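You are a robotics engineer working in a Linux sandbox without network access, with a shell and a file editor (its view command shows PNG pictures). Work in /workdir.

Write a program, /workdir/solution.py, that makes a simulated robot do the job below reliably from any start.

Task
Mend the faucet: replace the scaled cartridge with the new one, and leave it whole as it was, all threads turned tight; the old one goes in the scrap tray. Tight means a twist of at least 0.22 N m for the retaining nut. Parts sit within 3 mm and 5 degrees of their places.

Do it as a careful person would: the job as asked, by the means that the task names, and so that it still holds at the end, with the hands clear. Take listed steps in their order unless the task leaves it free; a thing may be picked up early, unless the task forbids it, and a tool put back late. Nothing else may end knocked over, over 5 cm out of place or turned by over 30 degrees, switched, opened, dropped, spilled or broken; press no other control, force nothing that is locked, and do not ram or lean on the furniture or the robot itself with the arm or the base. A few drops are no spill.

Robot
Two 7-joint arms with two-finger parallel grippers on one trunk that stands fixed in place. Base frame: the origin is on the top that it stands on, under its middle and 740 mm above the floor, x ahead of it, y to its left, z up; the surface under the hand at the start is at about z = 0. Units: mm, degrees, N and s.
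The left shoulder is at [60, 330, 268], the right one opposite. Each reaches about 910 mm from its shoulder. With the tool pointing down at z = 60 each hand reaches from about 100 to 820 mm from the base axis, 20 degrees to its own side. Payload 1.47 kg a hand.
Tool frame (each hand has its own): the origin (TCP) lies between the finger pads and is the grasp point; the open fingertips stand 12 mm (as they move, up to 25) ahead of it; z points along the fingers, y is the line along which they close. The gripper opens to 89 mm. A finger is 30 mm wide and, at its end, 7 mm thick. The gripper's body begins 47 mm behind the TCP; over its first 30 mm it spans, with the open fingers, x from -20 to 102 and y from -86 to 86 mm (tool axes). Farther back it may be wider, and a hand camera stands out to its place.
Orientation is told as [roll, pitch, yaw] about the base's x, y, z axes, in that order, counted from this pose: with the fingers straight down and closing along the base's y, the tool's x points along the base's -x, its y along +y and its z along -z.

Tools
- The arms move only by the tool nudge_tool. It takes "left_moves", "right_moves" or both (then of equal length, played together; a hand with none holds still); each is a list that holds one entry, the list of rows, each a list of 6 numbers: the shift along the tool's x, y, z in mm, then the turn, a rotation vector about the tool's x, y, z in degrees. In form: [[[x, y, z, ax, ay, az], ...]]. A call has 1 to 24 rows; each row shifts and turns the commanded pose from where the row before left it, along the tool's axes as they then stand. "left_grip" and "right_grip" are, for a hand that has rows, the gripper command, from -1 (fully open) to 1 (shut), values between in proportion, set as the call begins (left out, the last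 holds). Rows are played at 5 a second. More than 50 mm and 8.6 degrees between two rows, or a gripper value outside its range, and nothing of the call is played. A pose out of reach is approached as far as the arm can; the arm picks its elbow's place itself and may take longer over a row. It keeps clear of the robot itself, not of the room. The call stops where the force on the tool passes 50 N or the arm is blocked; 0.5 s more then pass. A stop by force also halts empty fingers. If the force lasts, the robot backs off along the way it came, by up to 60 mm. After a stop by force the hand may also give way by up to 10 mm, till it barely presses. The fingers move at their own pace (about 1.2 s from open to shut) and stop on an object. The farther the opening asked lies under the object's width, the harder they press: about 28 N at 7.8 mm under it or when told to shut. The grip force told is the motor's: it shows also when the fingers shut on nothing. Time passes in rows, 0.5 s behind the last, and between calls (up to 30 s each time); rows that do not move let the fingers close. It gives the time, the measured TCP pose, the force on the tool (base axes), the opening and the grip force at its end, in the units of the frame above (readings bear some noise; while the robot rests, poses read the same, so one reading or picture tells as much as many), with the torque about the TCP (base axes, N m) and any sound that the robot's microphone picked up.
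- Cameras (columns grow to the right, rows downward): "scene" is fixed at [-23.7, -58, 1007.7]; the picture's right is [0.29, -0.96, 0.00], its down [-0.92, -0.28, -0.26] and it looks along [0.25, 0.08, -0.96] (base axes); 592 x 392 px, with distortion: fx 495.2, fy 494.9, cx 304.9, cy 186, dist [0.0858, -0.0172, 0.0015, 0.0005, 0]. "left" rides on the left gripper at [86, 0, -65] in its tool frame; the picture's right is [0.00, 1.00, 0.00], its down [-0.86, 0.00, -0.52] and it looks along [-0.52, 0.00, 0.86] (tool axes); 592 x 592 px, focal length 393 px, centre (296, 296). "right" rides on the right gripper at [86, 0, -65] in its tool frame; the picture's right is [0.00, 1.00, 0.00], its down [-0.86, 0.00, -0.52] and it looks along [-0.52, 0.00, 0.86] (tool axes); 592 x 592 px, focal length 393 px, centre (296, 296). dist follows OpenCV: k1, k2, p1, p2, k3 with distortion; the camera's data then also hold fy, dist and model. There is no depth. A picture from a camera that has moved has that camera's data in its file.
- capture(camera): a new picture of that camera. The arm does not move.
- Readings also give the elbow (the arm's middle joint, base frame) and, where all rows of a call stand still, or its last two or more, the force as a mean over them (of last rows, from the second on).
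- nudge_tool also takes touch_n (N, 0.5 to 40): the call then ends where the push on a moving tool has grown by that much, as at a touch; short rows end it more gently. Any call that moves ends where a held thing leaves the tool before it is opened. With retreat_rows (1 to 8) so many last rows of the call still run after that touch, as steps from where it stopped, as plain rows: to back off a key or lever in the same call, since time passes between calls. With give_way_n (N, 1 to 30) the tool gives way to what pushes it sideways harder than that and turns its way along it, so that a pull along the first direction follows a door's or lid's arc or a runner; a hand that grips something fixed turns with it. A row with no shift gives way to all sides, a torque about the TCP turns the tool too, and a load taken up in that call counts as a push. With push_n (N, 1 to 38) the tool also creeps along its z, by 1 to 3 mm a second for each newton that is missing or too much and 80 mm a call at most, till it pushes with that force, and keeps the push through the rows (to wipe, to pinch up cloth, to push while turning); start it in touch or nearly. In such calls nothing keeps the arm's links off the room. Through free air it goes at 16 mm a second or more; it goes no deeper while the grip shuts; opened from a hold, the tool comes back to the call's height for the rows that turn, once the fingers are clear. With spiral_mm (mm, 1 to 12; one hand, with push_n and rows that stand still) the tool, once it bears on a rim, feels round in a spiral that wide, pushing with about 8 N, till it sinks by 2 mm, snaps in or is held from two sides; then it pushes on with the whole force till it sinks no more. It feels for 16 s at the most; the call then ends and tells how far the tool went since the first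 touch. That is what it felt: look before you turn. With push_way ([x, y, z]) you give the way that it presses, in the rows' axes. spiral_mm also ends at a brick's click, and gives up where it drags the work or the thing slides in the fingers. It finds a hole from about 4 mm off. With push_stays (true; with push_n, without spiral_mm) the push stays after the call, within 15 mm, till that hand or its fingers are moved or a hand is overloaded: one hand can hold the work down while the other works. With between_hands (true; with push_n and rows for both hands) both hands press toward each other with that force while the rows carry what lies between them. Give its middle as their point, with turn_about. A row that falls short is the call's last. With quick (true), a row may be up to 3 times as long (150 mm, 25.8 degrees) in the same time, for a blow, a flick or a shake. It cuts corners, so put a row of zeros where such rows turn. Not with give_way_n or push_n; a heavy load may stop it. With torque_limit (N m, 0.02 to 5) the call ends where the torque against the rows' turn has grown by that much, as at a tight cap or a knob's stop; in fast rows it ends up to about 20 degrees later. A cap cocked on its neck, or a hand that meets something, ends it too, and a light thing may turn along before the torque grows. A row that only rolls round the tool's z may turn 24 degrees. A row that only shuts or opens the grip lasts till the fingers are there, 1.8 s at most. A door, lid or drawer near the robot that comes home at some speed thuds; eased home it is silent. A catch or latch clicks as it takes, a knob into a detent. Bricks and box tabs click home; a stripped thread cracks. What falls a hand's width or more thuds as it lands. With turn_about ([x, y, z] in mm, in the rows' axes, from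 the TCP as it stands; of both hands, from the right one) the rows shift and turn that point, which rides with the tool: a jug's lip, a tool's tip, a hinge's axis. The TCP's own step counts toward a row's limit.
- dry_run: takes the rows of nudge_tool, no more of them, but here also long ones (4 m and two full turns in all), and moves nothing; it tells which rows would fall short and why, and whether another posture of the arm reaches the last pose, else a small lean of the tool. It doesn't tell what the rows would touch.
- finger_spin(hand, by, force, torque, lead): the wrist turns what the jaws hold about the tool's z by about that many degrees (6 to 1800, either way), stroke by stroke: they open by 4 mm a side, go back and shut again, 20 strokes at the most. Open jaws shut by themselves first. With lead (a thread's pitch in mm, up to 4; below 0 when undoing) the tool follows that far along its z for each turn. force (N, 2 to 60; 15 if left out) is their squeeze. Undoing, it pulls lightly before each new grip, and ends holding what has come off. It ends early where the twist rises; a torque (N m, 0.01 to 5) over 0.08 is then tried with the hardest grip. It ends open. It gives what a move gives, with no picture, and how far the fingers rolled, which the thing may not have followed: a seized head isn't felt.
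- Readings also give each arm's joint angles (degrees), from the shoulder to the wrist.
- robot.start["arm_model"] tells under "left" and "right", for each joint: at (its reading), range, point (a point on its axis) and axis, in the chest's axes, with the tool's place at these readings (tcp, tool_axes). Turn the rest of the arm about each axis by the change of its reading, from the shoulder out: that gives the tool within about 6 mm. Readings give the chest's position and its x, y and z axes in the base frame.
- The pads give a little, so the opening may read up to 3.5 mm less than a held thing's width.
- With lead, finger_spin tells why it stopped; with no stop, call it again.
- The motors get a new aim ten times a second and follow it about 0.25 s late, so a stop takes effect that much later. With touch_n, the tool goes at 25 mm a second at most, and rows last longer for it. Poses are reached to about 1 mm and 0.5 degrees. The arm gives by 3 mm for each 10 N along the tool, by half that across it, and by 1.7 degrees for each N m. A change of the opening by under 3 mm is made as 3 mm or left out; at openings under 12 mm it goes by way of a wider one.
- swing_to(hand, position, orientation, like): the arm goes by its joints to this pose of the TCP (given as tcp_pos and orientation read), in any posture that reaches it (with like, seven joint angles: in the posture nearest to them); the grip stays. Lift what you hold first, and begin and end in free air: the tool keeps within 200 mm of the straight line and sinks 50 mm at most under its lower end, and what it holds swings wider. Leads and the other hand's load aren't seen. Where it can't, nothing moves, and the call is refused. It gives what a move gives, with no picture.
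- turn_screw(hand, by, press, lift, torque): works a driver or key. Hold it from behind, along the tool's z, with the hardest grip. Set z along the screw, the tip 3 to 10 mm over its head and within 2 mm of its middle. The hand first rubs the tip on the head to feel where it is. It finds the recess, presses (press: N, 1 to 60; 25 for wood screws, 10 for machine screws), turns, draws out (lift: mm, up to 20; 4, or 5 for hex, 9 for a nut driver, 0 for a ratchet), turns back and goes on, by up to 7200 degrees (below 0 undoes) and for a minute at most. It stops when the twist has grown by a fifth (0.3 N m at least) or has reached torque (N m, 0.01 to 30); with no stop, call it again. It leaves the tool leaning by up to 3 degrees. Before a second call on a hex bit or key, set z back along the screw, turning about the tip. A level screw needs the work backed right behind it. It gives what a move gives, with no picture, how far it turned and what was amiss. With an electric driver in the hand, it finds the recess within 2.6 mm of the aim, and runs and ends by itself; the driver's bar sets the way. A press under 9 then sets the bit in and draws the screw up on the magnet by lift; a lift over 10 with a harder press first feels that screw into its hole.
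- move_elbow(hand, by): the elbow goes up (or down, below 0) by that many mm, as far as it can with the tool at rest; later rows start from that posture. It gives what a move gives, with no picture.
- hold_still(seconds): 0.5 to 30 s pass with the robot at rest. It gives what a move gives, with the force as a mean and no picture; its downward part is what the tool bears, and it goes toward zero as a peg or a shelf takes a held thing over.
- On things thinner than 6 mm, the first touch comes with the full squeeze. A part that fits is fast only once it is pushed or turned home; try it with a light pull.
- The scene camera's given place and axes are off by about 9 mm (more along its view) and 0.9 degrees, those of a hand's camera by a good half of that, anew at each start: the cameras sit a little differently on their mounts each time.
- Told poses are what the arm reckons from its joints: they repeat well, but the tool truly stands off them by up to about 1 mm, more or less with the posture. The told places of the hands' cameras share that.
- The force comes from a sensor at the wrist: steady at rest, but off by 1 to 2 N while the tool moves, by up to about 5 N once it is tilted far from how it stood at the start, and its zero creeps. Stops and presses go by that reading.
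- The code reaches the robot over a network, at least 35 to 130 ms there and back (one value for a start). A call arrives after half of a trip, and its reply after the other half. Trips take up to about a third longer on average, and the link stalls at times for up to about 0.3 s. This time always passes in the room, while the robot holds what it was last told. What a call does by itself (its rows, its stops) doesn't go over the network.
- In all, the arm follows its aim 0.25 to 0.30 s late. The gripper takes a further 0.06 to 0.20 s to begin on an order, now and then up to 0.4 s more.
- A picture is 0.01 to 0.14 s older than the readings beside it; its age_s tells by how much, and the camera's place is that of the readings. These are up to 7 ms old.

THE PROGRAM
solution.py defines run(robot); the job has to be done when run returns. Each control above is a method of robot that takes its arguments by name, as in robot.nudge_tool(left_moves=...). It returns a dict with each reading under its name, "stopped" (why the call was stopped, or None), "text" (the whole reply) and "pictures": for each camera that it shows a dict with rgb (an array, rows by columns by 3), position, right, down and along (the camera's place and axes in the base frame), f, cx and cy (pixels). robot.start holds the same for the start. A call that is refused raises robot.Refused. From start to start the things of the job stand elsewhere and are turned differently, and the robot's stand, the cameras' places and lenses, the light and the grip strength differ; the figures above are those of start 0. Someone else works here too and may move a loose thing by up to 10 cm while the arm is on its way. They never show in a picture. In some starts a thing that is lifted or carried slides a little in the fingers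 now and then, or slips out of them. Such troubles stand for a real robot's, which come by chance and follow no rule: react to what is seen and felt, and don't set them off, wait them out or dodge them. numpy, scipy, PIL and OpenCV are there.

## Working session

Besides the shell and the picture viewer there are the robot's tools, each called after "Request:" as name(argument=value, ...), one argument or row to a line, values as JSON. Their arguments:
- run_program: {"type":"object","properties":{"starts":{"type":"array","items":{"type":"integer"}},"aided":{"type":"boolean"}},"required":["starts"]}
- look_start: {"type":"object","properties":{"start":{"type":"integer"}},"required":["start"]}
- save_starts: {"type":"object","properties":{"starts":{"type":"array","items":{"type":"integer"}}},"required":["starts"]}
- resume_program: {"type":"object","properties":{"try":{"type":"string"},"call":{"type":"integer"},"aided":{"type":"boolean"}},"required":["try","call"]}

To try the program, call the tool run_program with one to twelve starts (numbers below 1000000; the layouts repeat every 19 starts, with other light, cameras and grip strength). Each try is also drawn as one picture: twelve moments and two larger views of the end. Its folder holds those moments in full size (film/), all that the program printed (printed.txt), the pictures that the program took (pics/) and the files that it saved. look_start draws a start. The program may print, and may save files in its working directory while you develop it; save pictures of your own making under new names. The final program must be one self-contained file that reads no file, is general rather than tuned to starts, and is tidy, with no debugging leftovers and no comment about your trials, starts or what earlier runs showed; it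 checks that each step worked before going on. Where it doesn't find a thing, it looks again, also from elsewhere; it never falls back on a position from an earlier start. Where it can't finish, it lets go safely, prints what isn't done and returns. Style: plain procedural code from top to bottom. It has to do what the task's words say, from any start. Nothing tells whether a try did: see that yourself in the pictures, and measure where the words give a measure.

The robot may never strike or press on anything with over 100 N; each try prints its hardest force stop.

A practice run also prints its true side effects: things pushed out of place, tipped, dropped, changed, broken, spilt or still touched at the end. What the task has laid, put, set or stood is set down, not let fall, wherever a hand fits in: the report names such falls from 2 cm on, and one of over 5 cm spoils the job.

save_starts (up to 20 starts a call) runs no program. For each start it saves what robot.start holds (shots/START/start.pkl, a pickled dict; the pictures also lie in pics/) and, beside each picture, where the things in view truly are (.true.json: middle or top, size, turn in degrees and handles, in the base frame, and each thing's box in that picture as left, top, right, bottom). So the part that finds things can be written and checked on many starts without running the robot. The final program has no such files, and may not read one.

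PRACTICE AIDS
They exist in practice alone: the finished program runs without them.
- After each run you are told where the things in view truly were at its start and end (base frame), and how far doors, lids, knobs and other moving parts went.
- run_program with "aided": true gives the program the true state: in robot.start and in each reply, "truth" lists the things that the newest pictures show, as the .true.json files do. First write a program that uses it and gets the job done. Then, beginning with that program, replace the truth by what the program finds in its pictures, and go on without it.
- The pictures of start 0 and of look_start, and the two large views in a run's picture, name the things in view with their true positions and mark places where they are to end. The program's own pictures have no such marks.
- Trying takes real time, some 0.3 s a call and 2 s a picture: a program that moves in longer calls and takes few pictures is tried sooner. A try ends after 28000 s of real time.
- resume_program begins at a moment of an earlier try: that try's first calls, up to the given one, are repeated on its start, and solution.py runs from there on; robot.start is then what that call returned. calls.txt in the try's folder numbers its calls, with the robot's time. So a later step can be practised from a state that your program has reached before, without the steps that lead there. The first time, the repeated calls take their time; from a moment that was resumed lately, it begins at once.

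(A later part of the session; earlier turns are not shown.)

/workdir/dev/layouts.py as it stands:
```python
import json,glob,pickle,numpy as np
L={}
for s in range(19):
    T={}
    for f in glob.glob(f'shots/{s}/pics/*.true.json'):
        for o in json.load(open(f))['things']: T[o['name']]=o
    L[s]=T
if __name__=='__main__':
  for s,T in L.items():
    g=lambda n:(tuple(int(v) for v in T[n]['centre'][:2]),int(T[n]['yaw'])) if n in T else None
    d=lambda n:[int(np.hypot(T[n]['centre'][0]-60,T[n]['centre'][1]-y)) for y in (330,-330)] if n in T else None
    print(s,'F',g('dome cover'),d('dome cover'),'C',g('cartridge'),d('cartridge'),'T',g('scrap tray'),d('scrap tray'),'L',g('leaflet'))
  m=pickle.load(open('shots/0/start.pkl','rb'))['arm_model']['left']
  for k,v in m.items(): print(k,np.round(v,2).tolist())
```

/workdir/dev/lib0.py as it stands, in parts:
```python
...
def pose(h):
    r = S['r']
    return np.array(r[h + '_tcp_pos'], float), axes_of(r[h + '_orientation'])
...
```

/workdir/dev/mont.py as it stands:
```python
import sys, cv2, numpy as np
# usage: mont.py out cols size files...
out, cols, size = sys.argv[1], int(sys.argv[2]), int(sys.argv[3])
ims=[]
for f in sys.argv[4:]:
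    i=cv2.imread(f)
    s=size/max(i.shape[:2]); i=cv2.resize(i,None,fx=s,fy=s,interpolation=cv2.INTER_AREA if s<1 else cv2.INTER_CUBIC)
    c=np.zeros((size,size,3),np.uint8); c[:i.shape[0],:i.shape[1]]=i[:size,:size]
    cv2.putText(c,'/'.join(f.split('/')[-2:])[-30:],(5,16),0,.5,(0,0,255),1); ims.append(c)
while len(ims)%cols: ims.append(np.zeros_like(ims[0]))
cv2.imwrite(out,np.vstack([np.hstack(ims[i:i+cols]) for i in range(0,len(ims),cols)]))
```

```bash
cd /workdir; for e in 7 8 9 10; do echo "=== e$e"; sed -n '/^def run/,$p' dev/e$e.py | cut -c1-200; done 2>/dev/null | head -150
```

```text
=== e7
def run(robot):
    note(robot.start)
    h='left'
    F=np.array([203,0,0.])
    for dx,dy,dyaw in [(1,0,0),(2,0,0),(3,0,0),(0,-2,0),(0,0,6),(0,0,12),(0,0,0)]:
        move(robot,h,F+[dx,dy,174],down(110+dyaw),step=10); show(h,f'--- {dx} {dy} {dyaw}')
        r=nudge(robot,h,[[0,0,2,0,0,0]]*24,touch_n=6); show(h,'touch')
        nudge(robot,h,[Z]*3); show(h)
    for i in range(3):
        r=nudge(robot,h,[[0,0,1,0,0,0],Z,Z]); show(h,'push')
    r=nudge(robot,h,[[0,0,-3,0,0,0],Z,Z]); show(h,'back')
    for i in range(8):
        r=nudge(robot,h,[[0,0,0,0,0,2],Z,Z]); show(h,'turn')
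        if abs(r['left_ft_torque'][2])>0.08: break
    truth(snap(robot,h,'a0'))
    move(robot,h,pose(h)[0],down(110))
    for i in range(8):
        r=nudge(robot,h,[[0,0,0,0,0,-2],Z,Z]); show(h,'turn')
        if abs(r['left_ft_torque'][2])>0.08: break
    truth(snap(robot,h,'a1'))
    move(robot,h,pose(h)[0],down(110))
    grip(robot,h,30); show(h)
    move(robot,h,F+[0,0,180],down(110),step=20); show(h)
    truth(snap(robot,h,'a2'))
    move(robot,'right',[300,-520,350]); show('right')
=== e8
def run(robot):
    note(robot.start)
    h='left'
    F=np.array([203.2,0,0.])
    N=np.array([352,-142,0.])
    move(robot,h,N+[0,0,180],down(143),grip=gcmd(50)); show(h)
    move(robot,h,N+[0,0,36],down(143),step=20); show(h)
    grip(robot,h,0); show(h,'shut')
    move(robot,h,N+[0,0,180],down(143),step=20); show(h)
    move(robot,h,F+[0,0,180],down(200),step=30); show(h)
    move(robot,h,F+[0,0,160],down(200),step=30); show(h)
    truth(snap(robot,h,'a0'))
    r=nudge(robot,h,[[0,0,2,0,0,0]]*24,touch_n=6); show(h,'touch')
    r=nudge(robot,h,[Z]*10,push_n=4); show(h,'push')
    truth(snap(robot,h,'a1'))
    for k in range(8):
        for i in range(3):
            r=nudge(robot,h,[[0,0,0.05,0,0,12]]*5,torque_limit=0.12); show(h,'turn')
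            if r['stopped']: break
        if r['stopped']: break
        grip(robot,h,46); 
        truth(snap(robot,h,f'b{k}'))
        r=nudge(robot,h,[[0,0,0,0,0,-20]]*9); show(h,'rewind')
        grip(robot,h,0); show(h,'shut')
    for i in range(14):
        r=nudge(robot,h,[[0,0,0,0,0,1.5],Z,Z]); show(h,'tight')
        if r['left_ft_torque'][2]>0.33: break
    truth(snap(robot,h,'a2'))
=== e9
def run(robot):
    note(robot.start)
    h='left'
    show(h)
    for i in range(30):
        r=nudge(robot,h,[[0,0,0,0,0,2],Z]); extra(r)
        T=[r['left_ft_torque'][2]]
        for k in range(7):
            r=note(robot.hold_still(seconds=0.5)); T.append(r['left_ft_torque'][2]); extra(r)
        n=[o for o in r['truth'] if o['name']=='retaining nut']
        if i%3==0: n=[o for o in robot.capture(camera=h)['truth'] if o['name']=='retaining nut']
        print(r['left_orientation'][2], r['left_grip_width'], r['left_finger_force'], round(np.mean(T),3), T, n and n[0]['yaw'])
=== e10
def run(robot):
    note(robot.start)
    h='left'
    show(h)
    F=np.array([203.2,0,0.])
    grip(robot,h,60); show(h)
    move(robot,h,F+[0,0,180],down(140),step=20); show(h)
    D=np.array([351,-60,0.])
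    move(robot,h,D+[0,0,180],down(110),grip=gcmd(65)); show(h)
    move(robot,h,D+[0,0,26],down(110),step=20); show(h)
    grip(robot,h,0); show(h,'shut')
    move(robot,h,D+[0,0,170],down(110),step=20); show(h)
    move(robot,h,F+[0,0,170],down(110),step=30); show(h)
    move(robot,h,F+[0,0,150],down(110),step=30); show(h)
    truth(snap(robot,h,'a0'))
    r=nudge(robot,h,[[0,0,2,0,0,0]]*24,touch_n=4); show(h,'touch')
    for i in range(8):
        r=nudge(robot,h,[[0,0,0.7,0,0,0],Z,Z]); show(h,'push')
    truth(snap(robot,h,'a1'))
    r=nudge(robot,h,[[0,0,-2,0,0,0]]*2+[Z,Z]); show(h,'back')
    grip(robot,h,65); show(h)
    move(robot,h,F+[0,0,180],down(110),step=20); show(h)
    truth(snap(robot,h,'a2'))
    L=np.array([330.6,121.5,0.])
    move(robot,h,L+[0,0,180],down(110),grip=gcmd(65)); show(h)
    move(robot,h,L+[0,0,27],down(110),step=20); show(h)
    grip(robot,h,0); show(h,'shut')
    move(robot,h,L+[0,0,180],down(110),step=20); show(h)
    move(robot,h,F+[0,0,180],down(110),step=30); show(h)
    move(robot,h,F+[0,0,155],down(110),step=30); show(h)
    truth(snap(robot,h,'a3'))
    r=nudge(robot,h,[[0,0,2,0,0,0]]*14,touch_n=4); show(h,'touch')
    for i in range(12):
        r=nudge(robot,h,[[0,0,0.7,0,0,0],Z,Z]); show(h,'push')
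        if r['left_mean force'][2]>22: break
    truth(snap(robot,h,'a4'))
```

```bash
cd /workdir; for r in 007 009 010 011 013; do echo "== $r"; cut -c1-170 runs/${r}_start0/printed.txt | grep -v -E "leaflet|scrap" | awk 'NR<=400' | grep -E "touch|turn|push|shut|>>|pull|lift|undo|tight" | head -22; done | cut -c1-175 | head -110
```

```text
== 007
   >> fingers rolled: -360.0
   >> strokes: 3
   >> fingers rolled: -360.0
   >> strokes: 4
   >> fingers rolled: -360.0
   >> strokes: 4
   >> fingers rolled: -360.0
   >> strokes: 4
   >> fingers rolled: -101.0
   >> strokes: 3
   >> stopped: the grip shut on nothing
   >> fingers rolled: -289.0
   >> strokes: 6
   >> stopped: it turns too hard, or the strokes slip, at about 0.36 N m
touch t 404.3 p [300.9, -130.3, 37.3] o [0.0, 0.0, -120.6] F [0.6, 0.2, 0.2] T [0.0, 0.07, -0.01] w 18.8 0.1 q7 142.8
   >> stopped in row 13 (left hand): the force on the tool changed by as much as was asked; the commanded pose now lies on the row's line, as far along as the tool got
== 009
   >> left hand out of reach, approached as far as the arm can: row 8 (row 8: the arm would meet the other arm; short by 11.0 mm and 3.0 degrees)
   >> left hand out of reach, approached as far as the arm can: row 1 (row 1: the arm would meet the other arm; short by 11.0 mm and 0.0 degrees)
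touch t 211.2 p [353.7, -142.6, 132.4] o [0.0, -0.1, -157.1] F [0.2, -0.3, -0.6] T [0.05, 0.03, 0.0] w 32.0 27.6 q7 86.7
   >> heard: thud
   >> left hand out of reach, approached as far as the arm can: row 1 (row 1: the arm would meet the other arm; short by 34.0 mm and 3.0 degrees)
   >> left hand out of reach, approached as far as the arm can: row 1 (row 1: the arm would meet the other arm; short by 33.0 mm and 1.0 degrees)
shut t 220.2 p [202.8, 0.4, 128.1] o [-0.1, -0.1, 110.0] F [0.35, -0.23, 0.09] T [0.04, 0.04, 0.0] w 8.9 28.5 q7 -9.6
pull t 221.4 p [203.0, 0.1, 129.0] o [-0.1, -0.1, 110.0] F [0.35, -0.25, 0.04] T [0.04, 0.06, 0.0] w 8.9 28.1 q7 -9.7
pull t 222.5 p [202.9, 0.3, 129.7] o [-0.1, -0.1, 110.0] F [0.27, -0.2, -0.03] T [0.04, 0.04, 0.0] w 8.9 27.8 q7 -9.7
pull t 223.7 p [203.1, 0.1, 130.8] o [-0.1, -0.1, 110.0] F [0.25, -0.25, -0.51] T [0.04, 0.04, 0.0] w 8.9 27.3 q7 -9.8
pull t 224.9 p [202.8, 0.4, 132.2] o [-0.1, -0.1, 110.0] F [0.25, -0.37, -0.47] T [0.05, 0.04, -0.01] w 8.9 28.4 q7 -9.8
pull t 226.1 p [203.0, 0.4, 132.9] o [-0.1, -0.1, 110.0] F [0.27, -0.43, -0.49] T [0.07, 0.05, -0.01] w 8.9 27.6 q7 -9.8
pull t 227.3 p [202.9, 0.4, 133.5] o [-0.1, -0.1, 110.0] F [0.22, -0.35, -0.49] T [0.04, 0.03, -0.01] w 8.9 27.9 q7 -9.9
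pull t 228.7 p [203.0, -0.1, 143.9] o [-0.1, -0.1, 110.0] F [0.27, -0.33, -0.6] T [0.05, 0.04, -0.01] w 8.9 27.7 q7 -10.2
pull t 230.1 p [203.0, 0.3, 153.8] o [-0.1, -0.1, 110.0] F [0.05, -0.24, -0.58] T [0.05, 0.01, -0.01] w 8.9 27.6 q7 -10.5
pull t 231.5 p [202.8, 0.1, 164.1] o [-0.1, -0.1, 110.0] F [0.22, -0.11, -0.39] T [0.03, 0.04, -0.01] w 8.9 28.1 q7 -10.7
pull t 232.8 p [203.0, 0.3, 174.0] o [-0.1, -0.1, 110.0] F [0.07, -0.1, -0.5] T [0.04, 0.02, -0.01] w 8.9 27.8 q7 -11.0
pull t 234.2 p [202.8, 0.2, 184.2] o [-0.1, -0.1, 110.0] F [0.26, -0.28, -0.55] T [0.06, 0.03, -0.01] w 8.9 28.0 q7 -11.1
touch t 242.2 p [254.1, -255.2, 85.8] o [-0.3, 0.2, 110.0] F [0.3, -0.4, 0.5] T [0.05, 0.05, 0.0] w 8.9 28.3 q7 4.1
   >> stopped in row 12 (left hand): the force on the tool changed by as much as was asked; the commanded pose now lies on the row's line, as far along as the tool got
shut t 258.6 p [229.0, 242.5, 82.4] o [0.1, 0.0, 134.9] F [0.22, -0.31, -0.09] T [0.04, 0.06, 0.0] w 8.9 27.6 q7 -2.9
== 010
touch t 266.6 p [203.2, -0.3, 168.4] o [0.0, 0.1, 109.9] F [-0.2, 0.4, 0.5] T [0.05, 0.06, 0.0] w 8.9 27.9 q7 -2.7
   >> stopped in row 6 (left hand): the force on the tool changed by as much as was asked; the commanded pose now lies on the row's line, as far along as the tool got
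touch t 270.2 p [205.6, -0.7, 170.1] o [0.0, 0.1, 110.0] F [0.1, 0.1, 0.5] T [0.04, 0.05, 0.0] w 8.9 27.8 q7 -3.1
   >> stopped in row 5 (left hand): the force on the tool changed by as much as was asked; the commanded pose now lies on the row's line, as far along as the tool got
touch t 273.8 p [206.4, 0.7, 169.9] o [-0.1, -0.4, 110.0] F [0.0, 0.1, 0.5] T [0.04, 0.04, 0.0] w 8.9 27.9 q7 -3.2
   >> stopped in row 5 (left hand): the force on the tool changed by as much as was asked; the commanded pose now lies on the row's line, as far along as the tool got
touch t 277.3 p [202.1, -2.1, 169.7] o [-0.1, 0.0, 110.0] F [0.2, 0.8, 0.0] T [0.09, 0.05, 0.0] w 8.9 27.8 q7 -2.6
   >> stopped in row 5 (left hand): the force on the tool changed by as much as was asked; the commanded pose now lies on the row's line, as far along as the tool got
touch t 284.7 p [203.2, -0.2, 128.0] o [0.0, 0.0, 116.2] F [-0.1, 1.2, 3.6] T [0.1, 0.1, 0.0] w 8.9 27.7 q7 2.9
touch t 289.7 p [202.9, 0.5, 168.0] o [0.0, 0.2, 122.0] F [0.0, -0.5, 0.5] T [0.04, 0.05, 0.0] w 8.9 27.5 q7 8.4
   >> stopped in row 4 (left hand): the force on the tool changed by as much as was asked; the commanded pose now lies on the row's line, as far along as the tool got
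touch t 294.4 p [203.0, 0.1, 168.5] o [0.0, 0.1, 110.2] F [-0.2, 0.5, 0.4] T [0.07, 0.07, -0.01] w 8.9 28.3 q7 -3.0
   >> stopped in row 6 (left hand): the force on the tool changed by as much as was asked; the commanded pose now lies on the row's line, as far along as the tool got
push t 296.7 p [202.9, 0.2, 168.1] o [0.0, 0.0, 110.2] F [-0.49, 1.22, 2.07] T [0.08, 0.08, 0.0] w 8.9 28.3 q7 -3.0
push t 297.9 p [202.8, 0.3, 168.0] o [0.0, 0.0, 110.2] F [-0.58, 1.19, 2.04] T [0.08, 0.1, -0.01] w 8.9 28.3 q7 -3.0
push t 299.9 p [202.6, 0.1, 165.4] o [0.0, -0.2, 110.3] F [-0.54, 1.71, 1.36] T [0.19, 0.11, 0.0] w 8.9 27.9 q7 -3.0
turn t 303.1 p [202.8, -0.6, 169.2] o [0.0, 0.2, 108.0] F [0.25, -0.21, -0.52] T [0.02, 0.03, -0.01] w 8.9 27.9 q7 -5.1
turn t 304.3 p [202.8, -0.5, 169.0] o [-0.1, 0.1, 106.3] F [0.24, -0.01, -0.43] T [0.03, 0.04, -0.01] w 8.9 27.7 q7 -6.8
turn t 305.4 p [202.9, -0.5, 168.9] o [-0.1, 0.1, 104.1] F [0.32, -0.08, -0.28] T [0.06, 0.06, 0.0] w 8.9 28.4 q7 -8.9
turn t 306.6 p [203.0, -0.5, 168.8] o [-0.1, 0.1, 102.2] F [0.27, 0.0, -0.04] T [0.03, 0.04, 0.0] w 8.9 28.0 q7 -10.8
turn t 307.8 p [202.9, -0.4, 168.7] o [-0.1, 0.1, 100.3] F [0.21, -0.07, -0.28] T [0.02, 0.05, -0.01] w 8.9 27.7 q7 -12.7
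turn t 309.0 p [202.9, -0.4, 168.6] o [0.0, 0.0, 98.3] F [0.16, 0.06, -0.17] T [0.05, 0.05, 0.0] w 8.9 28.0 q7 -14.6
== 011
shut t 334.4 p [351.9, -141.8, 36.4] o [0.1, 0.1, 143.0] F [0.26, -0.46, 0.14] T [0.03, 0.05, 0.0] w 32.0 28.1 q7 19.4
touch t 344.1 p [203.9, -0.1, 129.0] o [0.1, 0.1, -160.2] F [-0.1, 0.8, -0.6] T [0.04, 0.01, 0.0] w 32.0 27.9 q7 86.6
   >> stopped in row 18 (left hand): the force on the tool changed by as much as was asked; the commanded pose now lies on the row's line, as far along as the tool got
push t 346.6 p [203.7, 0.3, 128.1] o [0.0, 0.2, -160.1] F [0.77, 4.74, 3.11] T [0.16, 0.02, -0.02] w 32.0 28.2 q7 86.7
turn t 348.3 p [203.5, -0.8, 127.7] o [0.0, 0.1, 140.0] F [-1.4, 1.1, 2.3] T [0.04, 0.05, 0.01] w 32.0 27.7 q7 27.9
turn t 349.9 p [202.5, -1.2, 127.4] o [0.0, 0.1, 79.9] F [-3.0, 0.8, 3.1] T [0.04, 0.06, 0.01] w 32.0 28.0 q7 -30.5
turn t 351.5 p [201.7, -0.6, 127.1] o [0.0, 0.0, 20.0] F [-5.9, 3.3, 4.6] T [-0.06, 0.24, 0.02] w 32.0 27.9 q7 -88.9
shut t 357.0 p [203.5, 0.0, 125.3] o [0.0, 0.3, -160.1] F [-0.44, 1.86, 0.71] T [0.07, 0.06, 0.0] w 32.0 27.9 q7 85.9
turn t 358.7 p [203.3, -0.6, 125.2] o [0.0, 0.2, 139.7] F [-0.4, 0.8, 0.0] T [0.02, 0.04, 0.03] w 32.0 27.6 q7 26.7
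turn t 360.3 p [202.5, -0.8, 124.8] o [0.0, 0.2, 79.7] F [-2.4, -0.4, 0.0] T [0.01, 0.09, 0.03] w 32.0 27.4 q7 -31.6
turn t 361.8 p [201.9, -0.2, 124.7] o [-0.1, 0.0, 19.5] F [-2.8, 1.8, 1.6] T [0.12, 0.31, 0.03] w 32.0 27.9 q7 -90.3
shut t 367.5 p [203.0, -0.1, 123.5] o [-0.1, 0.2, -160.0] F [-0.62, 1.57, 0.24] T [0.02, 0.03, -0.02] w 32.0 28.1 q7 85.5
turn t 369.1 p [202.9, -0.4, 123.2] o [0.0, 0.1, 139.6] F [-1.5, 3.3, 1.6] T [0.21, 0.09, 0.03] w 32.0 27.8 q7 26.2
turn t 370.7 p [202.6, -0.5, 123.0] o [0.0, 0.1, 79.7] F [-2.9, 2.8, 1.2] T [0.15, 0.1, 0.02] w 32.0 27.7 q7 -32.8
turn t 372.3 p [202.2, -0.3, 122.8] o [-0.1, 0.0, 19.5] F [-3.3, 3.0, 1.8] T [0.14, 0.02, 0.02] w 32.0 27.9 q7 -90.8
shut t 377.9 p [203.1, -0.2, 122.3] o [0.1, 0.3, -160.0] F [-0.76, 1.97, 0.62] T [0.08, 0.03, -0.01] w 32.0 28.2 q7 85.5
turn t 379.5 p [203.1, -0.6, 122.1] o [0.1, 0.3, 139.9] F [-0.9, 2.9, 1.2] T [-0.03, 0.04, 0.02] w 32.0 27.8 q7 26.2
turn t 381.1 p [202.7, -0.5, 121.7] o [0.1, 0.2, 80.0] F [-3.3, 2.2, 1.2] T [-0.09, 0.29, 0.03] w 32.0 28.0 q7 -32.1
turn t 382.6 p [202.3, -0.2, 121.5] o [0.0, 0.0, 20.0] F [-2.9, 1.7, 1.2] T [0.21, 0.3, 0.02] w 32.0 27.6 q7 -90.7
shut t 388.3 p [203.7, 0.3, 120.9] o [0.0, 0.1, -159.9] F [0.62, 1.84, 0.32] T [0.07, 0.06, 0.01] w 32.0 27.6 q7 85.1
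turn t 389.9 p [203.5, -0.7, 120.7] o [0.0, 0.1, 139.9] F [0.1, 0.2, -0.3] T [0.03, 0.04, -0.01] w 32.0 27.5 q7 25.9
turn t 391.5 p [202.6, -1.2, 120.6] o [0.0, 0.1, 79.5] F [-2.7, -0.1, 0.3] T [-0.02, 0.0, -0.02] w 32.0 27.9 q7 -33.5
== 013
   >> taken
shut t 423.3 p [350.7, -60.5, 27.2] o [0.0, 0.3, 110.1] F [0.09, -0.03, 0.13] T [0.02, 0.02, 0.0] w 45.2 27.1 q7 -21.6
touch t 432.6 p [203.4, -0.5, 117.7] o [0.0, -0.1, 109.5] F [-0.7, -0.4, -0.3] T [-0.02, 0.02, 0.0] w 45.2 26.8 q7 -2.9
   >> stopped in row 18 (left hand): the force on the tool changed by as much as was asked; the commanded pose now lies on the row's line, as far along as the tool got
push t 433.8 p [203.5, -0.6, 117.9] o [0.0, -0.1, 109.5] F [-0.66, -0.21, -0.35] T [-0.01, 0.04, 0.0] w 45.2 27.4 q7 -2.9
push t 435.0 p [203.4, -0.7, 116.7] o [0.0, -0.1, 109.5] F [-0.31, -0.16, -0.17] T [0.01, 0.01, 0.0] w 45.2 27.3 q7 -2.9
push t 436.2 p [203.4, -0.8, 116.8] o [0.0, -0.1, 109.5] F [-0.23, -0.05, -0.18] T [0.0, 0.03, 0.0] w 45.2 27.5 q7 -2.9
push t 437.4 p [203.5, -1.0, 116.4] o [0.0, 0.0, 109.5] F [-0.34, -0.02, 1.66] T [-0.04, 0.01, -0.01] w 45.2 27.8 q7 -2.9
push t 438.6 p [203.5, -1.0, 116.4] o [0.0, 0.0, 109.5] F [-0.36, 0.42, 2.92] T [-0.04, 0.01, 0.0] w 45.2 27.0 q7 -2.9
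push t 439.8 p [203.5, -1.1, 116.3] o [0.0, 0.0, 109.5] F [-0.87, 1.34, 5.11] T [-0.02, 0.03, 0.0] w 45.2 27.5 q7 -2.9
push t 440.9 p [203.3, -1.2, 116.3] o [0.0, 0.0, 109.5] F [-1.39, 2.59, 7.43] T [0.0, 0.04, 0.0] w 45.2 27.7 q7 -2.9
push t 442.1 p [203.3, -1.3, 116.3] o [0.0, 0.0, 109.5] F [-1.46, 2.54, 7.49] T [0.0, 0.03, 0.0] w 45.2 27.1 q7 -2.9
shut t 452.2 p [331.0, 122.2, 27.6] o [-0.2, -0.3, 110.0] F [0.06, 0.04, 0.03] T [-0.02, 0.02, 0.0] w 41.6 27.6 q7 -32.9
touch t 460.1 p [203.1, -0.2, 135.9] o [0.3, 0.3, 110.2] F [0.1, -0.3, -0.4] T [0.06, -0.01, 0.0] w 41.6 27.0 q7 -2.8
   >> stopped in row 12 (left hand): the force on the tool changed by as much as was asked; the commanded pose now lies on the row's line, as far along as the tool got
push t 461.2 p [203.0, -0.1, 135.9] o [0.2, 0.3, 110.1] F [0.36, -0.21, -0.63] T [0.04, 0.01, -0.01] w 41.6 27.6 q7 -2.8
push t 462.4 p [203.1, -0.2, 135.5] o [0.0, 0.4, 110.1] F [-0.01, -0.23, 1.37] T [0.1, -0.12, -0.01] w 41.6 27.4 q7 -2.5
push t 463.6 p [203.2, -0.2, 135.4] o [-0.1, 0.3, 110.1] F [-0.23, 0.05, 2.6] T [0.12, -0.15, 0.01] w 41.6 27.6 q7 -2.4
push t 464.8 p [203.1, -0.5, 135.1] o [-0.1, 0.3, 110.1] F [-0.93, 1.24, 4.97] T [0.13, -0.14, 0.02] w 41.6 28.1 q7 -2.4
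push t 466.0 p [203.1, -0.6, 135.1] o [-0.1, 0.4, 110.1] F [-1.53, 2.49, 7.36] T [0.14, -0.15, 0.01] w 41.6 27.6 q7 -2.4
push t 467.2 p [203.1, -0.6, 135.1] o [-0.1, 0.4, 110.1] F [-1.54, 2.42, 7.31] T [0.14, -0.14, 0.0] w 41.6 27.6 q7 -2.4
push t 468.4 p [203.1, -0.7, 135.1] o [-0.1, 0.4, 110.1] F [-2.05, 3.72, 9.68] T [0.16, -0.13, 0.0] w 41.6 27.7 q7 -2.4
```

```bash
cd /workdir; cut -c1-140 runs/012_start0/printed.txt | head -24; cut -c1-150 runs/011_start0/printed.txt | grep -v -E "leaflet|scrap" | tail -22 | head -14;  cut -c1-170 runs/013_start0/printed.txt | head -16 | tail -9; sed -n 1,200p runs/006_start0/printed.txt | cut -c1-150 | grep -v -E "leaflet|scrap" | head -20
```

```text
 t 408.9 p [202.9, 0.1, 113.5] o [0.0, 0.2, -160.1] F [-0.66, 2.49, 2.53] T [0.04, 0.08, -0.03] w 32.0 28.3 q7 86.1
-162.2 32.0 28.3 0.0 [-0.04, 0.01, 0.02, 0.03, -0.03, -0.02, 0.02, 0.01] -12.0
-164.2 32.0 27.8 0.004 [0.01, -0.03, 0.04, 0.03, -0.02, 0.0, 0.01, -0.01] -14.0
-165.9 32.0 28.3 -0.011 [-0.01, -0.03, 0.02, 0.01, -0.04, -0.02, 0.03, -0.05] -16.0
-167.8 32.0 28.2 -0.002 [-0.01, 0.0, -0.03, -0.03, 0.02, 0.01, 0.0, 0.02] -18.0
-170.1 32.0 27.3 -0.001 [-0.03, 0.01, 0.03, -0.04, -0.02, 0.02, 0.0, 0.02] -20.0
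-172.0 32.0 27.8 0.006 [0.04, 0.01, 0.0, 0.0, -0.04, 0.03, 0.0, 0.01] -22.0
-173.9 32.0 27.6 0.028 [0.05, 0.04, 0.01, 0.03, 0.03, 0.01, 0.03, 0.02] -24.0
-175.9 32.0 28.1 0.026 [0.05, 0.01, 0.04, 0.01, 0.06, 0.05, 0.0, -0.01] -26.0
-177.8 32.0 27.7 0.051 [0.09, 0.06, 0.05, 0.08, 0.03, 0.05, 0.04, 0.01] -28.0
-179.9 32.0 28.4 0.066 [0.13, 0.07, 0.1, 0.07, 0.07, 0.01, 0.02, 0.06] -30.0
178.2 32.0 28.2 0.13 [0.2, 0.21, 0.13, 0.05, 0.06, 0.12, 0.13, 0.14] -32.0
176.2 32.0 28.4 0.039 [0.16, 0.06, -0.13, -0.05, 0.04, 0.19, 0.07, -0.03] -34.0
174.1 32.0 28.0 0.156 [0.43, 0.26, -0.03, 0.23, 0.2, 0.28, -0.02, -0.1] -36.0
172.3 32.0 27.6 0.161 [0.48, 0.2, 0.16, 0.22, 0.12, -0.03, -0.02, 0.16] -37.0
170.3 32.0 27.8 0.288 [0.45, 0.44, 0.47, 0.12, 0.02, 0.31, 0.41, 0.08] -39.0
168.6 32.0 27.8 0.348 [0.67, 0.25, 0.4, 0.49, 0.28, 0.11, 0.3, 0.28] -41.0
166.8 32.0 27.6 0.36 [0.48, 0.29, 0.25, 0.45, 0.55, 0.3, 0.18, 0.38] -42.0
164.6 32.3 28.1 0.509 [0.7, 0.35, 0.57, 0.64, 0.35, 0.25, 0.55, 0.66] -44.0
162.8 32.7 27.7 0.544 [0.75, 0.56, 0.65, 0.47, 0.5, 0.64, 0.46, 0.32] -45.0
160.9 32.7 28.4 0.494 [0.66, 0.59, 0.4, 0.4, 0.3, 0.57, 0.65, 0.38] -46.0
158.6 33.7 28.0 0.478 [0.6, 0.56, 0.58, 0.32, 0.21, 0.45, 0.56, 0.54] -46.0
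156.7 34.0 27.8 0.431 [0.62, 0.29, 0.4, 0.38, 0.52, 0.36, 0.37, 0.51] -47.0
154.4 34.3 27.9 0.376 [0.69, 0.41, 0.33, 0.19, 0.52, 0.28, 0.18, 0.41] -47.0
    dome cover [351.0, -60.0, 9.0] -70.0 0 [0.0, 18.0]
    faucet lever [342.0, 91.0, 12.0] -70.0 0 [0.0, 24.0]
rewind t 397.2 p [203.1, -1.0, 120.2] o [0.2, 0.2, -159.8] F [0.2, 0.0, -0.3] T [0.0, 0.03, -0.01] w 46.5 0.0 q7 84.9
shut t 398.6 p [202.6, -0.1, 119.6] o [0.0, 0.2, -160.0] F [-0.46, 1.29, 0.29] T [0.05, 0.09, 0.02] w 32.0 27.7 q7 84.8
turn t 400.1 p [202.6, -0.2, 119.4] o [0.0, 0.1, 140.1] F [-3.6, 2.3, 1.1] T [-0.02, -0.03, -0.01] w 32.0 27.9 q7 25.8
turn t 401.7 p [202.5, -0.3, 119.1] o [0.0, 0.1, 79.9] F [-3.5, 3.3, 3.3] T [-0.02, 0.12, -0.01] w 32.0 27.5 q7 -33.5
turn t 403.4 p [202.6, -0.0, 119.0] o [0.0, 0.1, 20.0] F [-3.1, 3.1, 3.8] T [0.25, 0.16, 0.1] w 32.0 27.8 q7 -91.4
    cartridge [203.0, 1.0, 83.0] -70.0 0 [46.0, 120.0]
    retaining nut [203.0, 0.0, 91.0] -10.0 0 [80.0, 102.0]
    dome cover [351.0, -60.0, 9.0] -70.0 0 [0.0, 18.0]
    faucet lever [342.0, 91.0, 12.0] -70.0 0 [0.0, 24.0]
rewind t 407.5 p [203.4, -1.3, 118.3] o [0.6, 0.1, -160.0] F [0.1, 0.0, -0.2] T [0.0, 0.02, 0.0] w 46.5 0.1 q7 84.7
shut t 408.9 p [203.7, 0.2, 118.2] o [0.0, 0.1, -160.1] F [-0.69, 2.15, 0.92] T [0.04, 0.06, -0.01] w 32.0 27.7 q7 84.6
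turn t 409.8 p [203.7, 0.2, 118.2] o [0.0, 0.2, -166.0] F [-0.2, 0.9, 0.0] T [0.02, 0.03, -0.17] w 32.0 27.6 q7 78.6
 t 425.6 p [351.4, -60.0, 170.2] o [0.0, -0.1, 110.1] F [0.1, -0.2, -0.3] T [0.03, 0.02, 0.0] w 45.2 27.2 q7 -17.8
 t 427.6 p [203.1, 1.1, 169.8] o [0.0, -0.1, 110.0] F [0.1, 0.0, -0.3] T [0.01, 0.02, 0.0] w 45.2 27.2 q7 -1.9
 t 428.4 p [204.1, -0.3, 150.0] o [0.0, -0.1, 109.5] F [0.0, -0.1, -0.3] T [0.02, 0.0, 0.0] w 45.2 27.1 q7 -2.6
    cartridge [203.0, 1.0, 83.0] -70.0 0 [46.0, 120.0]
    retaining nut [203.0, 0.0, 91.0] -33.0 0 [80.0, 102.0]
    dome cover [204.0, 1.0, 132.0] -70.0 0 [122.0, 141.0]
    faucet lever [342.0, 91.0, 12.0] -70.0 0 [0.0, 24.0]
touch t 432.6 p [203.4, -0.5, 117.7] o [0.0, -0.1, 109.5] F [-0.7, -0.4, -0.3] T [-0.02, 0.02, 0.0] w 45.2 26.8 q7 -2.9
   >> stopped in row 18 (left hand): the force on the tool changed by as much as was asked; the commanded pose now lies on the row's line, as far along as the tool got
 t 82.6 p [203.9, 0.1, 160.4] o [0.3, 0.1, 20.1] F [0.0, 0.0, 0.0] T [0.0, 0.0, 0.0] w 88.8 0.1 q7 -94.3
 t 83.8 p [203.0, -0.5, 115.8] o [-0.2, 0.0, 20.1] F [0.0, 0.0, 0.1] T [-0.01, 0.0, 0.0] w 49.5 0.1 q7 -93.9
shut t 85.2 p [202.9, 0.1, 116.0] o [-0.2, 0.0, 20.2] F [-0.14, 0.68, 0.42] T [0.05, 0.02, -0.02] w 32.0 28.0 q7 -94.0
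    retaining nut [203.0, 0.0, 91.0] -70.0 0 [80.0, 102.0]
    dome cover [351.0, -60.0, 9.0] -70.0 0 [0.0, 18.0]
    faucet lever [342.0, 91.0, 12.0] -70.0 0 [0.0, 24.0]
    scaled cartridge [203.0, 1.0, 83.0] -70.0 0 [46.0, 120.0]
turn t 86.5 p [202.9, 0.1, 116.0] o [-0.2, 0.0, 21.1] F [-0.66, 3.34, 1.35] T [0.0, 0.01, -0.03] w 32.0 27.3 q7 -93.0
turn t 87.7 p [202.9, 0.1, 116.0] o [-0.2, 0.0, 22.1] F [-0.62, 3.4, 1.43] T [-0.02, 0.02, -0.05] w 32.0 27.9 q7 -92.1
turn t 88.8 p [202.9, 0.1, 116.0] o [-0.2, 0.0, 23.1] F [-0.76, 3.43, 1.42] T [-0.02, -0.03, -0.05] w 32.0 27.2 q7 -91.1
turn t 90.0 p [202.9, 0.1, 116.0] o [-0.1, 0.0, 24.1] F [-0.83, 3.35, 1.43] T [-0.03, 0.02, 0.01] w 32.0 28.0 q7 -90.1
turn t 91.2 p [202.9, 0.1, 116.0] o [-0.1, 0.0, 25.1] F [-1.01, 3.3, 1.36] T [-0.03, 0.02, -0.02] w 32.0 27.8 q7 -89.1
turn t 92.4 p [202.9, 0.1, 116.0] o [-0.1, 0.0, 26.1] F [-1.15, 3.25, 1.28] T [-0.05, 0.04, -0.02] w 32.0 28.1 q7 -88.1
turn t 93.6 p [202.9, 0.1, 116.0] o [-0.1, 0.0, 27.1] F [-1.27, 3.05, 1.28] T [-0.04, 0.02, 0.02] w 32.0 27.7 q7 -87.1
turn t 94.8 p [202.8, 0.1, 116.0] o [-0.1, 0.0, 28.2] F [-1.33, 3.13, 1.24] T [-0.04, 0.04, 0.01] w 32.0 28.1 q7 -86.1
turn t 96.0 p [202.8, 0.1, 116.1] o [-0.1, 0.0, 29.3] F [-1.36, 3.17, 1.27] T [-0.05, 0.04, -0.02] w 32.0 28.1 q7 -85.0
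turn t 97.2 p [202.8, 0.1, 116.1] o [-0.1, 0.0, 30.0] F [-1.41, 3.16, 1.23] T [-0.02, -0.01, -0.03] w 32.0 27.5 q7 -84.3
turn t 98.3 p [202.8, 0.1, 116.1] o [-0.1, 0.0, 31.0] F [-1.38, 3.13, 1.28] T [-0.04, 0.0, 0.03] w 32.0 27.5 q7 -83.3
turn t 99.5 p [202.8, 0.1, 116.1] o [-0.1, 0.0, 32.1] F [-1.34, 3.14, 1.23] T [-0.01, 0.0, 0.03] w 32.0 28.2 q7 -82.2
turn t 101.3 p [202.7, 0.2, 116.3] o [-0.1, 0.0, 80.4] F [-1.1, 3.11, 1.11] T [0.0, -0.01, -0.04] w 32.0 27.7 q7 -35.0
```

Request:
save_starts(
  starts=[100003,250007,333331,487001,555552,690013,777773,999001],
)

```text
shots/100003: start.pkl, pics/000_scene.true.json, pics/000_right.true.json, pics/000_left.true.json
shots/250007: start.pkl, pics/000_scene.true.json, pics/000_right.true.json, pics/000_left.true.json
shots/333331: start.pkl, pics/000_scene.true.json, pics/000_right.true.json, pics/000_left.true.json
shots/487001: start.pkl, pics/000_scene.true.json, pics/000_right.true.json, pics/000_left.true.json
shots/555552: start.pkl, pics/000_scene.true.json, pics/000_right.true.json, pics/000_left.true.json
shots/690013: start.pkl, pics/000_scene.true.json, pics/000_right.true.json, pics/000_left.true.json
shots/777773: start.pkl, pics/000_scene.true.json, pics/000_right.true.json, pics/000_left.true.json
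shots/999001: start.pkl, pics/000_scene.true.json, pics/000_right.true.json, pics/000_left.true.json
```

```bash
cd /workdir; python3 dev/mont.py /tmp/m1.png 4 400 $(for s in 100003 250007 333331 487001 555552 690013 777773 999001; do echo shots/$s/pics/000_scene.png; done); python3 - <<'E'
import json,glob
S=set()
for f in glob.glob('shots/*/pics/*.true.json'):
    for o in json.load(open(f))['things']:
        if 'foot_top_z' in o: S.add((o['name'],tuple(o['size']),tuple(o['foot_top_z'])))
for s in sorted(S): print(s)
E
```

```text
('cartridge', (38.0, 35.0, 74.0), (0.0, 74.0))
('dome cover', (45.0, 45.0, 18.0), (88.0, 106.0))
('faucet lever', (109.0, 42.0, 24.0), (107.0, 131.0))
('leaflet', (420.0, 193.0, 265.0), (0.0, 265.0))
('scrap tray', (130.0, 100.0, 25.0), (0.0, 25.0))
```

View /tmp/m1.png

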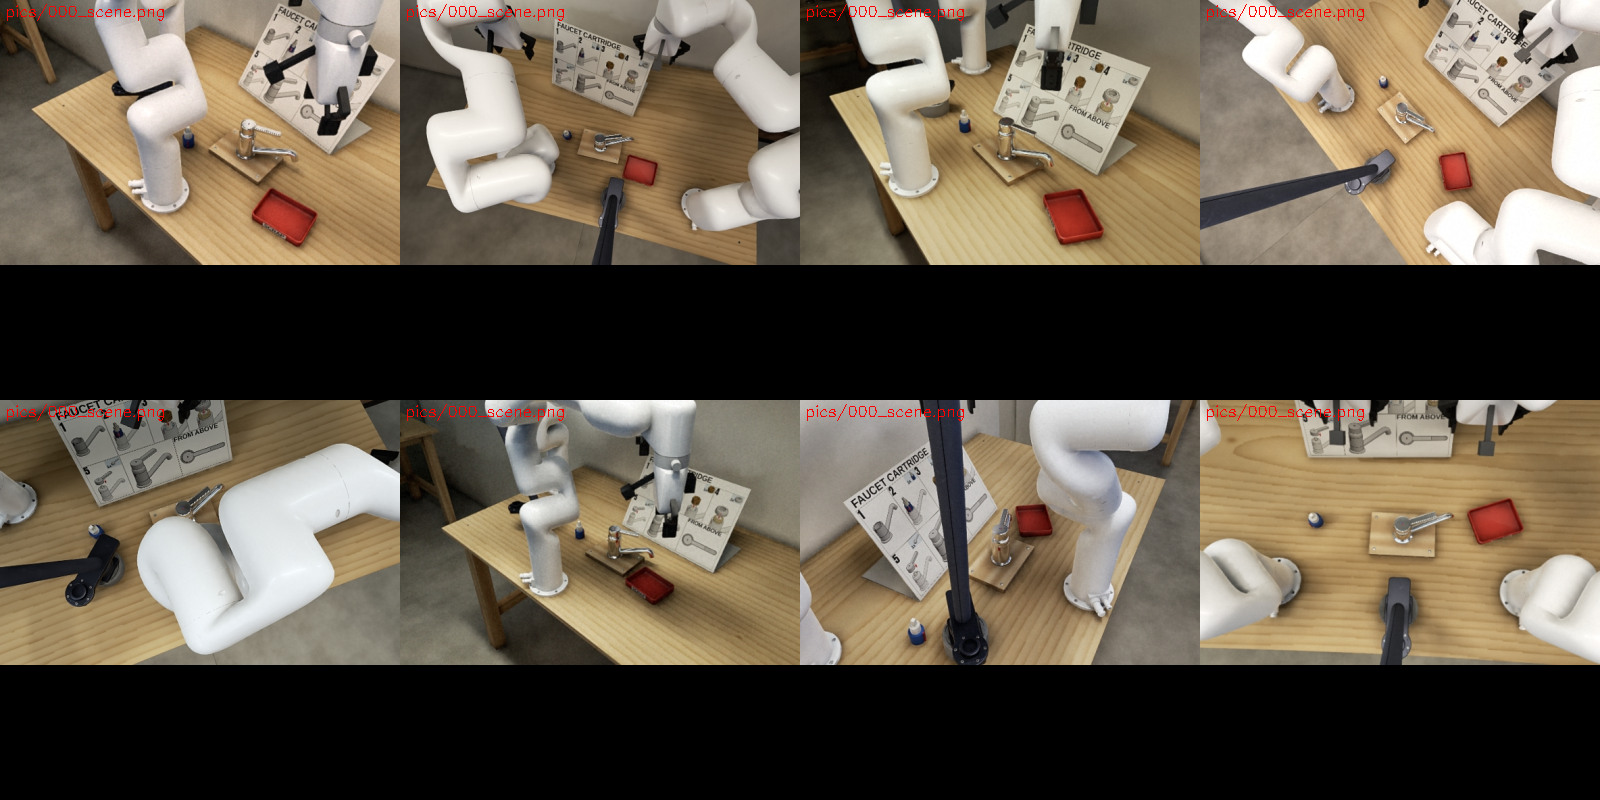

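```bash
cd /workdir; rm -f src/*; cat > src/a_head.py <<'E'
"""Replaces the cartridge of a single-lever faucet. Units: mm, degrees, N and N m, in the base frame."""
import cv2
import numpy as np
from scipy.spatial.transform import Rotation

HANDS = ('left', 'right')
FULLY_OPEN = 88.8
UP = np.array([0.0, 0.0, 1.0])
PLATE_TOP, BODY_TOP, TRAY_FLOOR, TRAY_RIM = 20.0, 88.0, 4.0, 25.0
THREAD_PITCH = 1.45
NUT_TWIST = 0.36

# seat: height of the part's foot in the whole faucet. hold: height of the TCP over that foot in the grip.
# turns: headings of the hand, from the part's own direction, at which the jaws meet it squarely.
# shape: upright rounded bars (length along the part's direction, radius, bottom, top).
PARTS = {
    'lever': dict(seat=107, height=24, hold=27, width=41.6, opening=64, turns=range(0, 360, 180),
                  shape=[(0, 21, 0, 24), (80, 8, 8, 24)]),
    'dome': dict(seat=88, height=18, hold=26, width=45.2, opening=66, turns=range(0, 360, 20),
                 shape=[(0, 22.5, 0, 18)]),
    'nut': dict(seat=80, height=22, hold=36, width=32.0, opening=50, turns=range(30, 360, 60),
                shape=[(0, 18.5, 0, 22)]),
    'cartridge': dict(seat=46, height=74, hold=82.5, width=8.9, opening=30, turns=range(0, 360, 90),
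                      shape=[(3, 17.5, 0, 34), (0, 11, 34, 56), (0, 6.4, 56, 74)]),
}

robot = None
reading = {}     # the newest readings
aim = {}         # hand: its commanded pose, as (place, axes)
shoulder = {}    # hand: x and y of its shoulder
rest_side = {}   # hand: the direction from its shoulder in which it waits
lens_shift = {}  # hand: where its camera truly sits, from its told place, in tool axes
held = {}        # hand: (part, grip) while it holds one
room = {}        # the faucet, the tray, the leaflet and the map of bare table
parts = {}       # name: kind, place, yaw, and the height of the foot


class Trouble(Exception):
    """The job can't go on."""


class Dropped(Exception):
    """The part has left the fingers."""


def wrap(angle, period=360.0):
    return (angle + period / 2) % period - period / 2


def unit(angle):
    return np.stack([np.cos(np.radians(angle)), np.sin(np.radians(angle))], -1)


def bearing(vector):
    vector = np.asarray(vector)
    return np.degrees(np.arctan2(vector[..., 1], vector[..., 0]))


def distance(a, b):
    return np.linalg.norm(np.asarray(a)[..., :2] - np.asarray(b)[..., :2], axis=-1)


def turned(points, angle):
    cos, sin = unit(angle)
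    return np.asarray(points, float) @ np.array([[cos, sin], [-sin, cos]])
E
cat > src/b_motion.py <<'E'


# ---------------------------------------------------------------- moving a hand
# A stop is (place, heading, tilt): the heading is the side on which the hand's camera stands,
# and the tilt leans the fingers from straight down toward that side.

def tool_axes(heading, tilt):
    return Rotation.from_euler('ZXY', [heading, 180, tilt], degrees=True).as_matrix()


def stop_of(pose):
    place, axes = pose
    heading = bearing(axes[:, 1]) + 90
    return place, heading, np.degrees(np.arctan2(axes[:2, 2] @ unit(heading), -axes[2, 2]))


def measured(hand):
    turn = Rotation.from_euler('xyz', reading[hand + '_orientation'], degrees=True).as_matrix()
    return np.array(reading[hand + '_tcp_pos'], float), turn @ np.diag([-1.0, 1.0, -1.0])


def outward(hand, place):
    return bearing(np.asarray(place)[..., :2] - shoulder[hand])


def wrist_roll(hand, place, heading):
    return wrap(heading - outward(hand, place))


def path(hand, stops, step=45.0, turn=8.0):
    """Poses from the commanded one through the stops, never rolling the wrist through its back."""
    poses = []
    shares = np.linspace(0, 1, 41)
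    stops = [stop_of(aim[hand])] + list(stops)
    for (place0, heading0, tilt0), (place1, heading1, tilt1) in zip(stops, stops[1:]):
        places = np.linspace(place0, place1, len(shares))
        tilts = np.linspace(tilt0, tilt1, len(shares))
        headings = np.unwrap(outward(hand, places), period=360) + np.linspace(
            wrist_roll(hand, place0, heading0), wrist_roll(hand, place1, heading1), len(shares))
        rows = np.maximum(np.linalg.norm(np.diff(places, axis=0), axis=1) / step,
                          np.hypot(np.diff(headings), np.diff(tilts)) / turn)
        rows = np.r_[0, np.cumsum(rows + 1e-6)]
        for share in np.interp(np.linspace(0, rows[-1], int(rows[-1]) + 2)[1:], rows, shares):
            poses.append((places[0] + share * (places[-1] - places[0]),
                          tool_axes(np.interp(share, shares, headings), np.interp(share, shares, tilts))))
    return poses


def moves(hand, poses):
    rows = []
    for (place0, axes0), (place1, axes1) in zip([aim[hand]] + poses, poses):
        turn = Rotation.from_matrix(axes0.T @ axes1).as_rotvec(degrees=True)
        rows.append(np.r_[axes0.T @ (place1 - place0), turn].round(4).tolist())
    return {hand + '_moves': [rows]}


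def in_reach(hand, stops):
    poses = path(hand, stops, step=150, turn=30)
    return 'fall short' not in robot.dry_run(**moves(hand, poses[:24]))['text']


def holds(hand, grip):
    return -2.0 < reading[hand + '_grip_width'] - grip['width'] < 0.17 * grip['width'] + 2


def play(hand, poses, opening=None, **options):
    """Moves through the poses. False where the robot stopped early or fell short."""
    if opening is not None:
        options[hand + '_grip'] = float(1 - 2 * opening / FULLY_OPEN)
    for first in range(0, len(poses), 24):
        batch = poses[first:first + 24]
        reading.update(robot.nudge_tool(**moves(hand, batch), **options))
        arrived = not reading['stopped'] and 'out of reach' not in reading['text']
        aim[hand] = batch[-1] if arrived else measured(hand)
        if hand in held and not holds(hand, held[hand][1]):
            raise Dropped
        if not arrived:
            return False
    return True


def go(hand, stops, step=45.0, **options):
    for _ in range(2):
        if play(hand, path(hand, stops, step), **options):
            return
        stops = stops[int(np.argmin([np.linalg.norm(stop[0] - aim[hand][0]) for stop in stops])):]
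    raise Trouble(f'the {hand} arm is held up on its way')


def shifted(hand, shift):
    place, heading, tilt = stop_of(aim[hand])
    return place + shift, heading, tilt


def set_jaws(hand, opening):
    play(hand, [aim[hand]], opening)


def settle(hand, stop):
    """Takes out what the arm lags behind its commanded pose."""
    go(hand, [stop])
    for _ in range(2):
        if np.linalg.norm(measured(hand)[0] - stop[0]) > 0.5:
            aim[hand] = measured(hand)
            go(hand, [stop])


def upward_force(hand):
    play(hand, [aim[hand]] * 3)
    return reading[hand + '_mean force'][2]


def ease_to(hand, stop):
    """Goes slowly to the stop. False where something is in the way."""
    return any(play(hand, path(hand, [stop], step=5), touch_n=10) for _ in range(2))


def bear_down(hand, force, seconds, **options):
    """Sinks till the tool pushes with that force; gives the height of the TCP."""
    down = (aim[hand][1].T @ -UP).round(4).tolist()
    play(hand, [aim[hand]] * int(5 * seconds), push_n=force, push_way=down, **options)
    aim[hand] = measured(hand)
    return aim[hand][0][2]
E
cat > src/d_room.py <<'E'


# ---------------------------------------------------------------- keeping clear of things
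# A block is an upright prism: (middle, yaw, half length, half width, rounding, bottom, top).

def obstacles(without=()):
    origin = np.zeros(2)
    blocks = [(origin, 0, 0, 0, 52, 0, 62), (origin, 0, 0, 0, 30, 0, 700),
              (np.array([-14.0, 0.0]), 0, 88, 19, 8, 88, 106)]
    for hand in HANDS:
        blocks += [(shoulder[hand], 0, 0, 0, 65, 0, 30), (shoulder[hand], 0, 0, 0, 55, 0, 330)]
    place, yaw = room['faucet']
    if 'faucet' not in without:
        blocks += [(place, yaw - 20, 83, 56, 0, 0, PLATE_TOP), (place, 0, 0, 0, 25, 0, BODY_TOP),
                   (place + 70 * unit(yaw), yaw, 55, 0, 11, 0, 100)]
    if 'tray' not in without:
        blocks.append((*room['tray'], 65, 50, 0, 0, TRAY_RIM))
    place, back = room['leaflet']
    for share in np.arange(8) / 8:
        front = 125 * share
        blocks.append((place + (front + 195) / 2 * unit(back), back, (195 - front) / 2, 212, 0, 0,
                       265 * share + 33))
    in_hand = [part['name'] for part, _ in held.values()]
    for name, part in parts.items():
        if name not in in_hand and name not in without and not (part['fitted'] and 'faucet' in without):
            for length, radius, bottom, top in PARTS[part['kind']]['shape']:
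                blocks.append((part['place'] + length / 2 * unit(part['yaw']), part['yaw'], length / 2, 0, radius,
                               part['foot'] + bottom, part['foot'] + top))
    return blocks


def fingertips(opening):
    """How far the fingertips stand ahead of the TCP."""
    return np.sqrt(55 ** 2 - (opening / 2 - 8.9) ** 2) - 30


def hand_balls(opening):
    """The hand as balls (x, y, z, radius) in tool axes."""
    tip, half = fingertips(opening), opening / 2
    balls = [(88, 0, -72, 28), (50, 0, -85, 25), (0, 0, -120, 48), (0, 0, -180, 55), (0, 0, -240, 60)]
    for side in (-1, 1):
        balls += [(x, side * (half + 4), tip - 5, 5) for x in (-10, 0, 10)]
        balls += [(x, side * (half + 6), tip - back, 7) for x in (-8, 8) for back in (17, 30)]
        balls += [(0, side * (half + 12), tip - 45, 17), (0, side * (half + 22), tip - 64, 22),
                  (0, side * 25, -78, 31)]
    return np.array(balls, float)


def grip_stop(grip, place, yaw, foot):
    """The hand's stop at which it has that grip on a part that stands there."""
    heading = yaw + grip['turn']
    along = tool_axes(heading, grip['tilt'])[:, 2]
    return np.r_[place, foot + grip['hold'] - 16] - 16 * along, heading, grip['tilt']


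def backed_off(stop, by):
    place, heading, tilt = stop
    return place - by * tool_axes(heading, tilt)[:, 2], heading, tilt


def load_balls(part, grip):
    """A gripped part's hull as small balls in tool axes."""
    points = [(*(radius * unit(angle) + [along, 0]), height)
              for length, radius, bottom, top in PARTS[part['kind']]['shape']
              for along in np.linspace(0, length, 1 + (length + 19) // 20)
              for angle in range(0, 360, 60) for height in (bottom, top)]
    place, heading, tilt = grip_stop(grip, np.zeros(2), 0, 0)
    return np.c_[(np.array(points) - place) @ tool_axes(heading, tilt), np.full(len(points), 2.0)]


def clearance(balls, places, axes, blocks):
    """The least gap between the balls and the blocks, for each place of the TCP."""
    points = np.asarray(places)[..., None, :] + balls[:, :3] @ axes.T
    least = np.full(points.shape[:-1], np.inf)
    for middle, yaw, half_length, half_width, rounding, bottom, top in blocks:
        out = np.abs(turned(points[..., :2] - middle, -yaw)) - (half_length, half_width)
        flat = np.linalg.norm(np.maximum(out, 0), axis=-1) + np.minimum(out.max(-1), 0) - rounding
        tall = np.maximum(bottom - points[..., 2], points[..., 2] - top)
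        gap = np.hypot(np.maximum(flat, 0), np.maximum(tall, 0)) + np.minimum(np.maximum(flat, tall), 0)
        least = np.minimum(least, gap)
    return (least - balls[:, 3]).min(-1)


def travel(hand, stop, opening=None):
    """Goes to the stop, as low as the things on the way allow."""
    balls = hand_balls(max(reading[hand + '_grip_width'], opening or 0))
    step = 45.0
    if hand in held:
        balls, step = np.r_[balls, load_balls(*held[hand])], 25.0
    blocks = obstacles()
    line = [aim[hand]] + path(hand, [stop], step=step - 5, turn=7.5)
    lifts = np.arange(0, 320, 8.0)
    need = []
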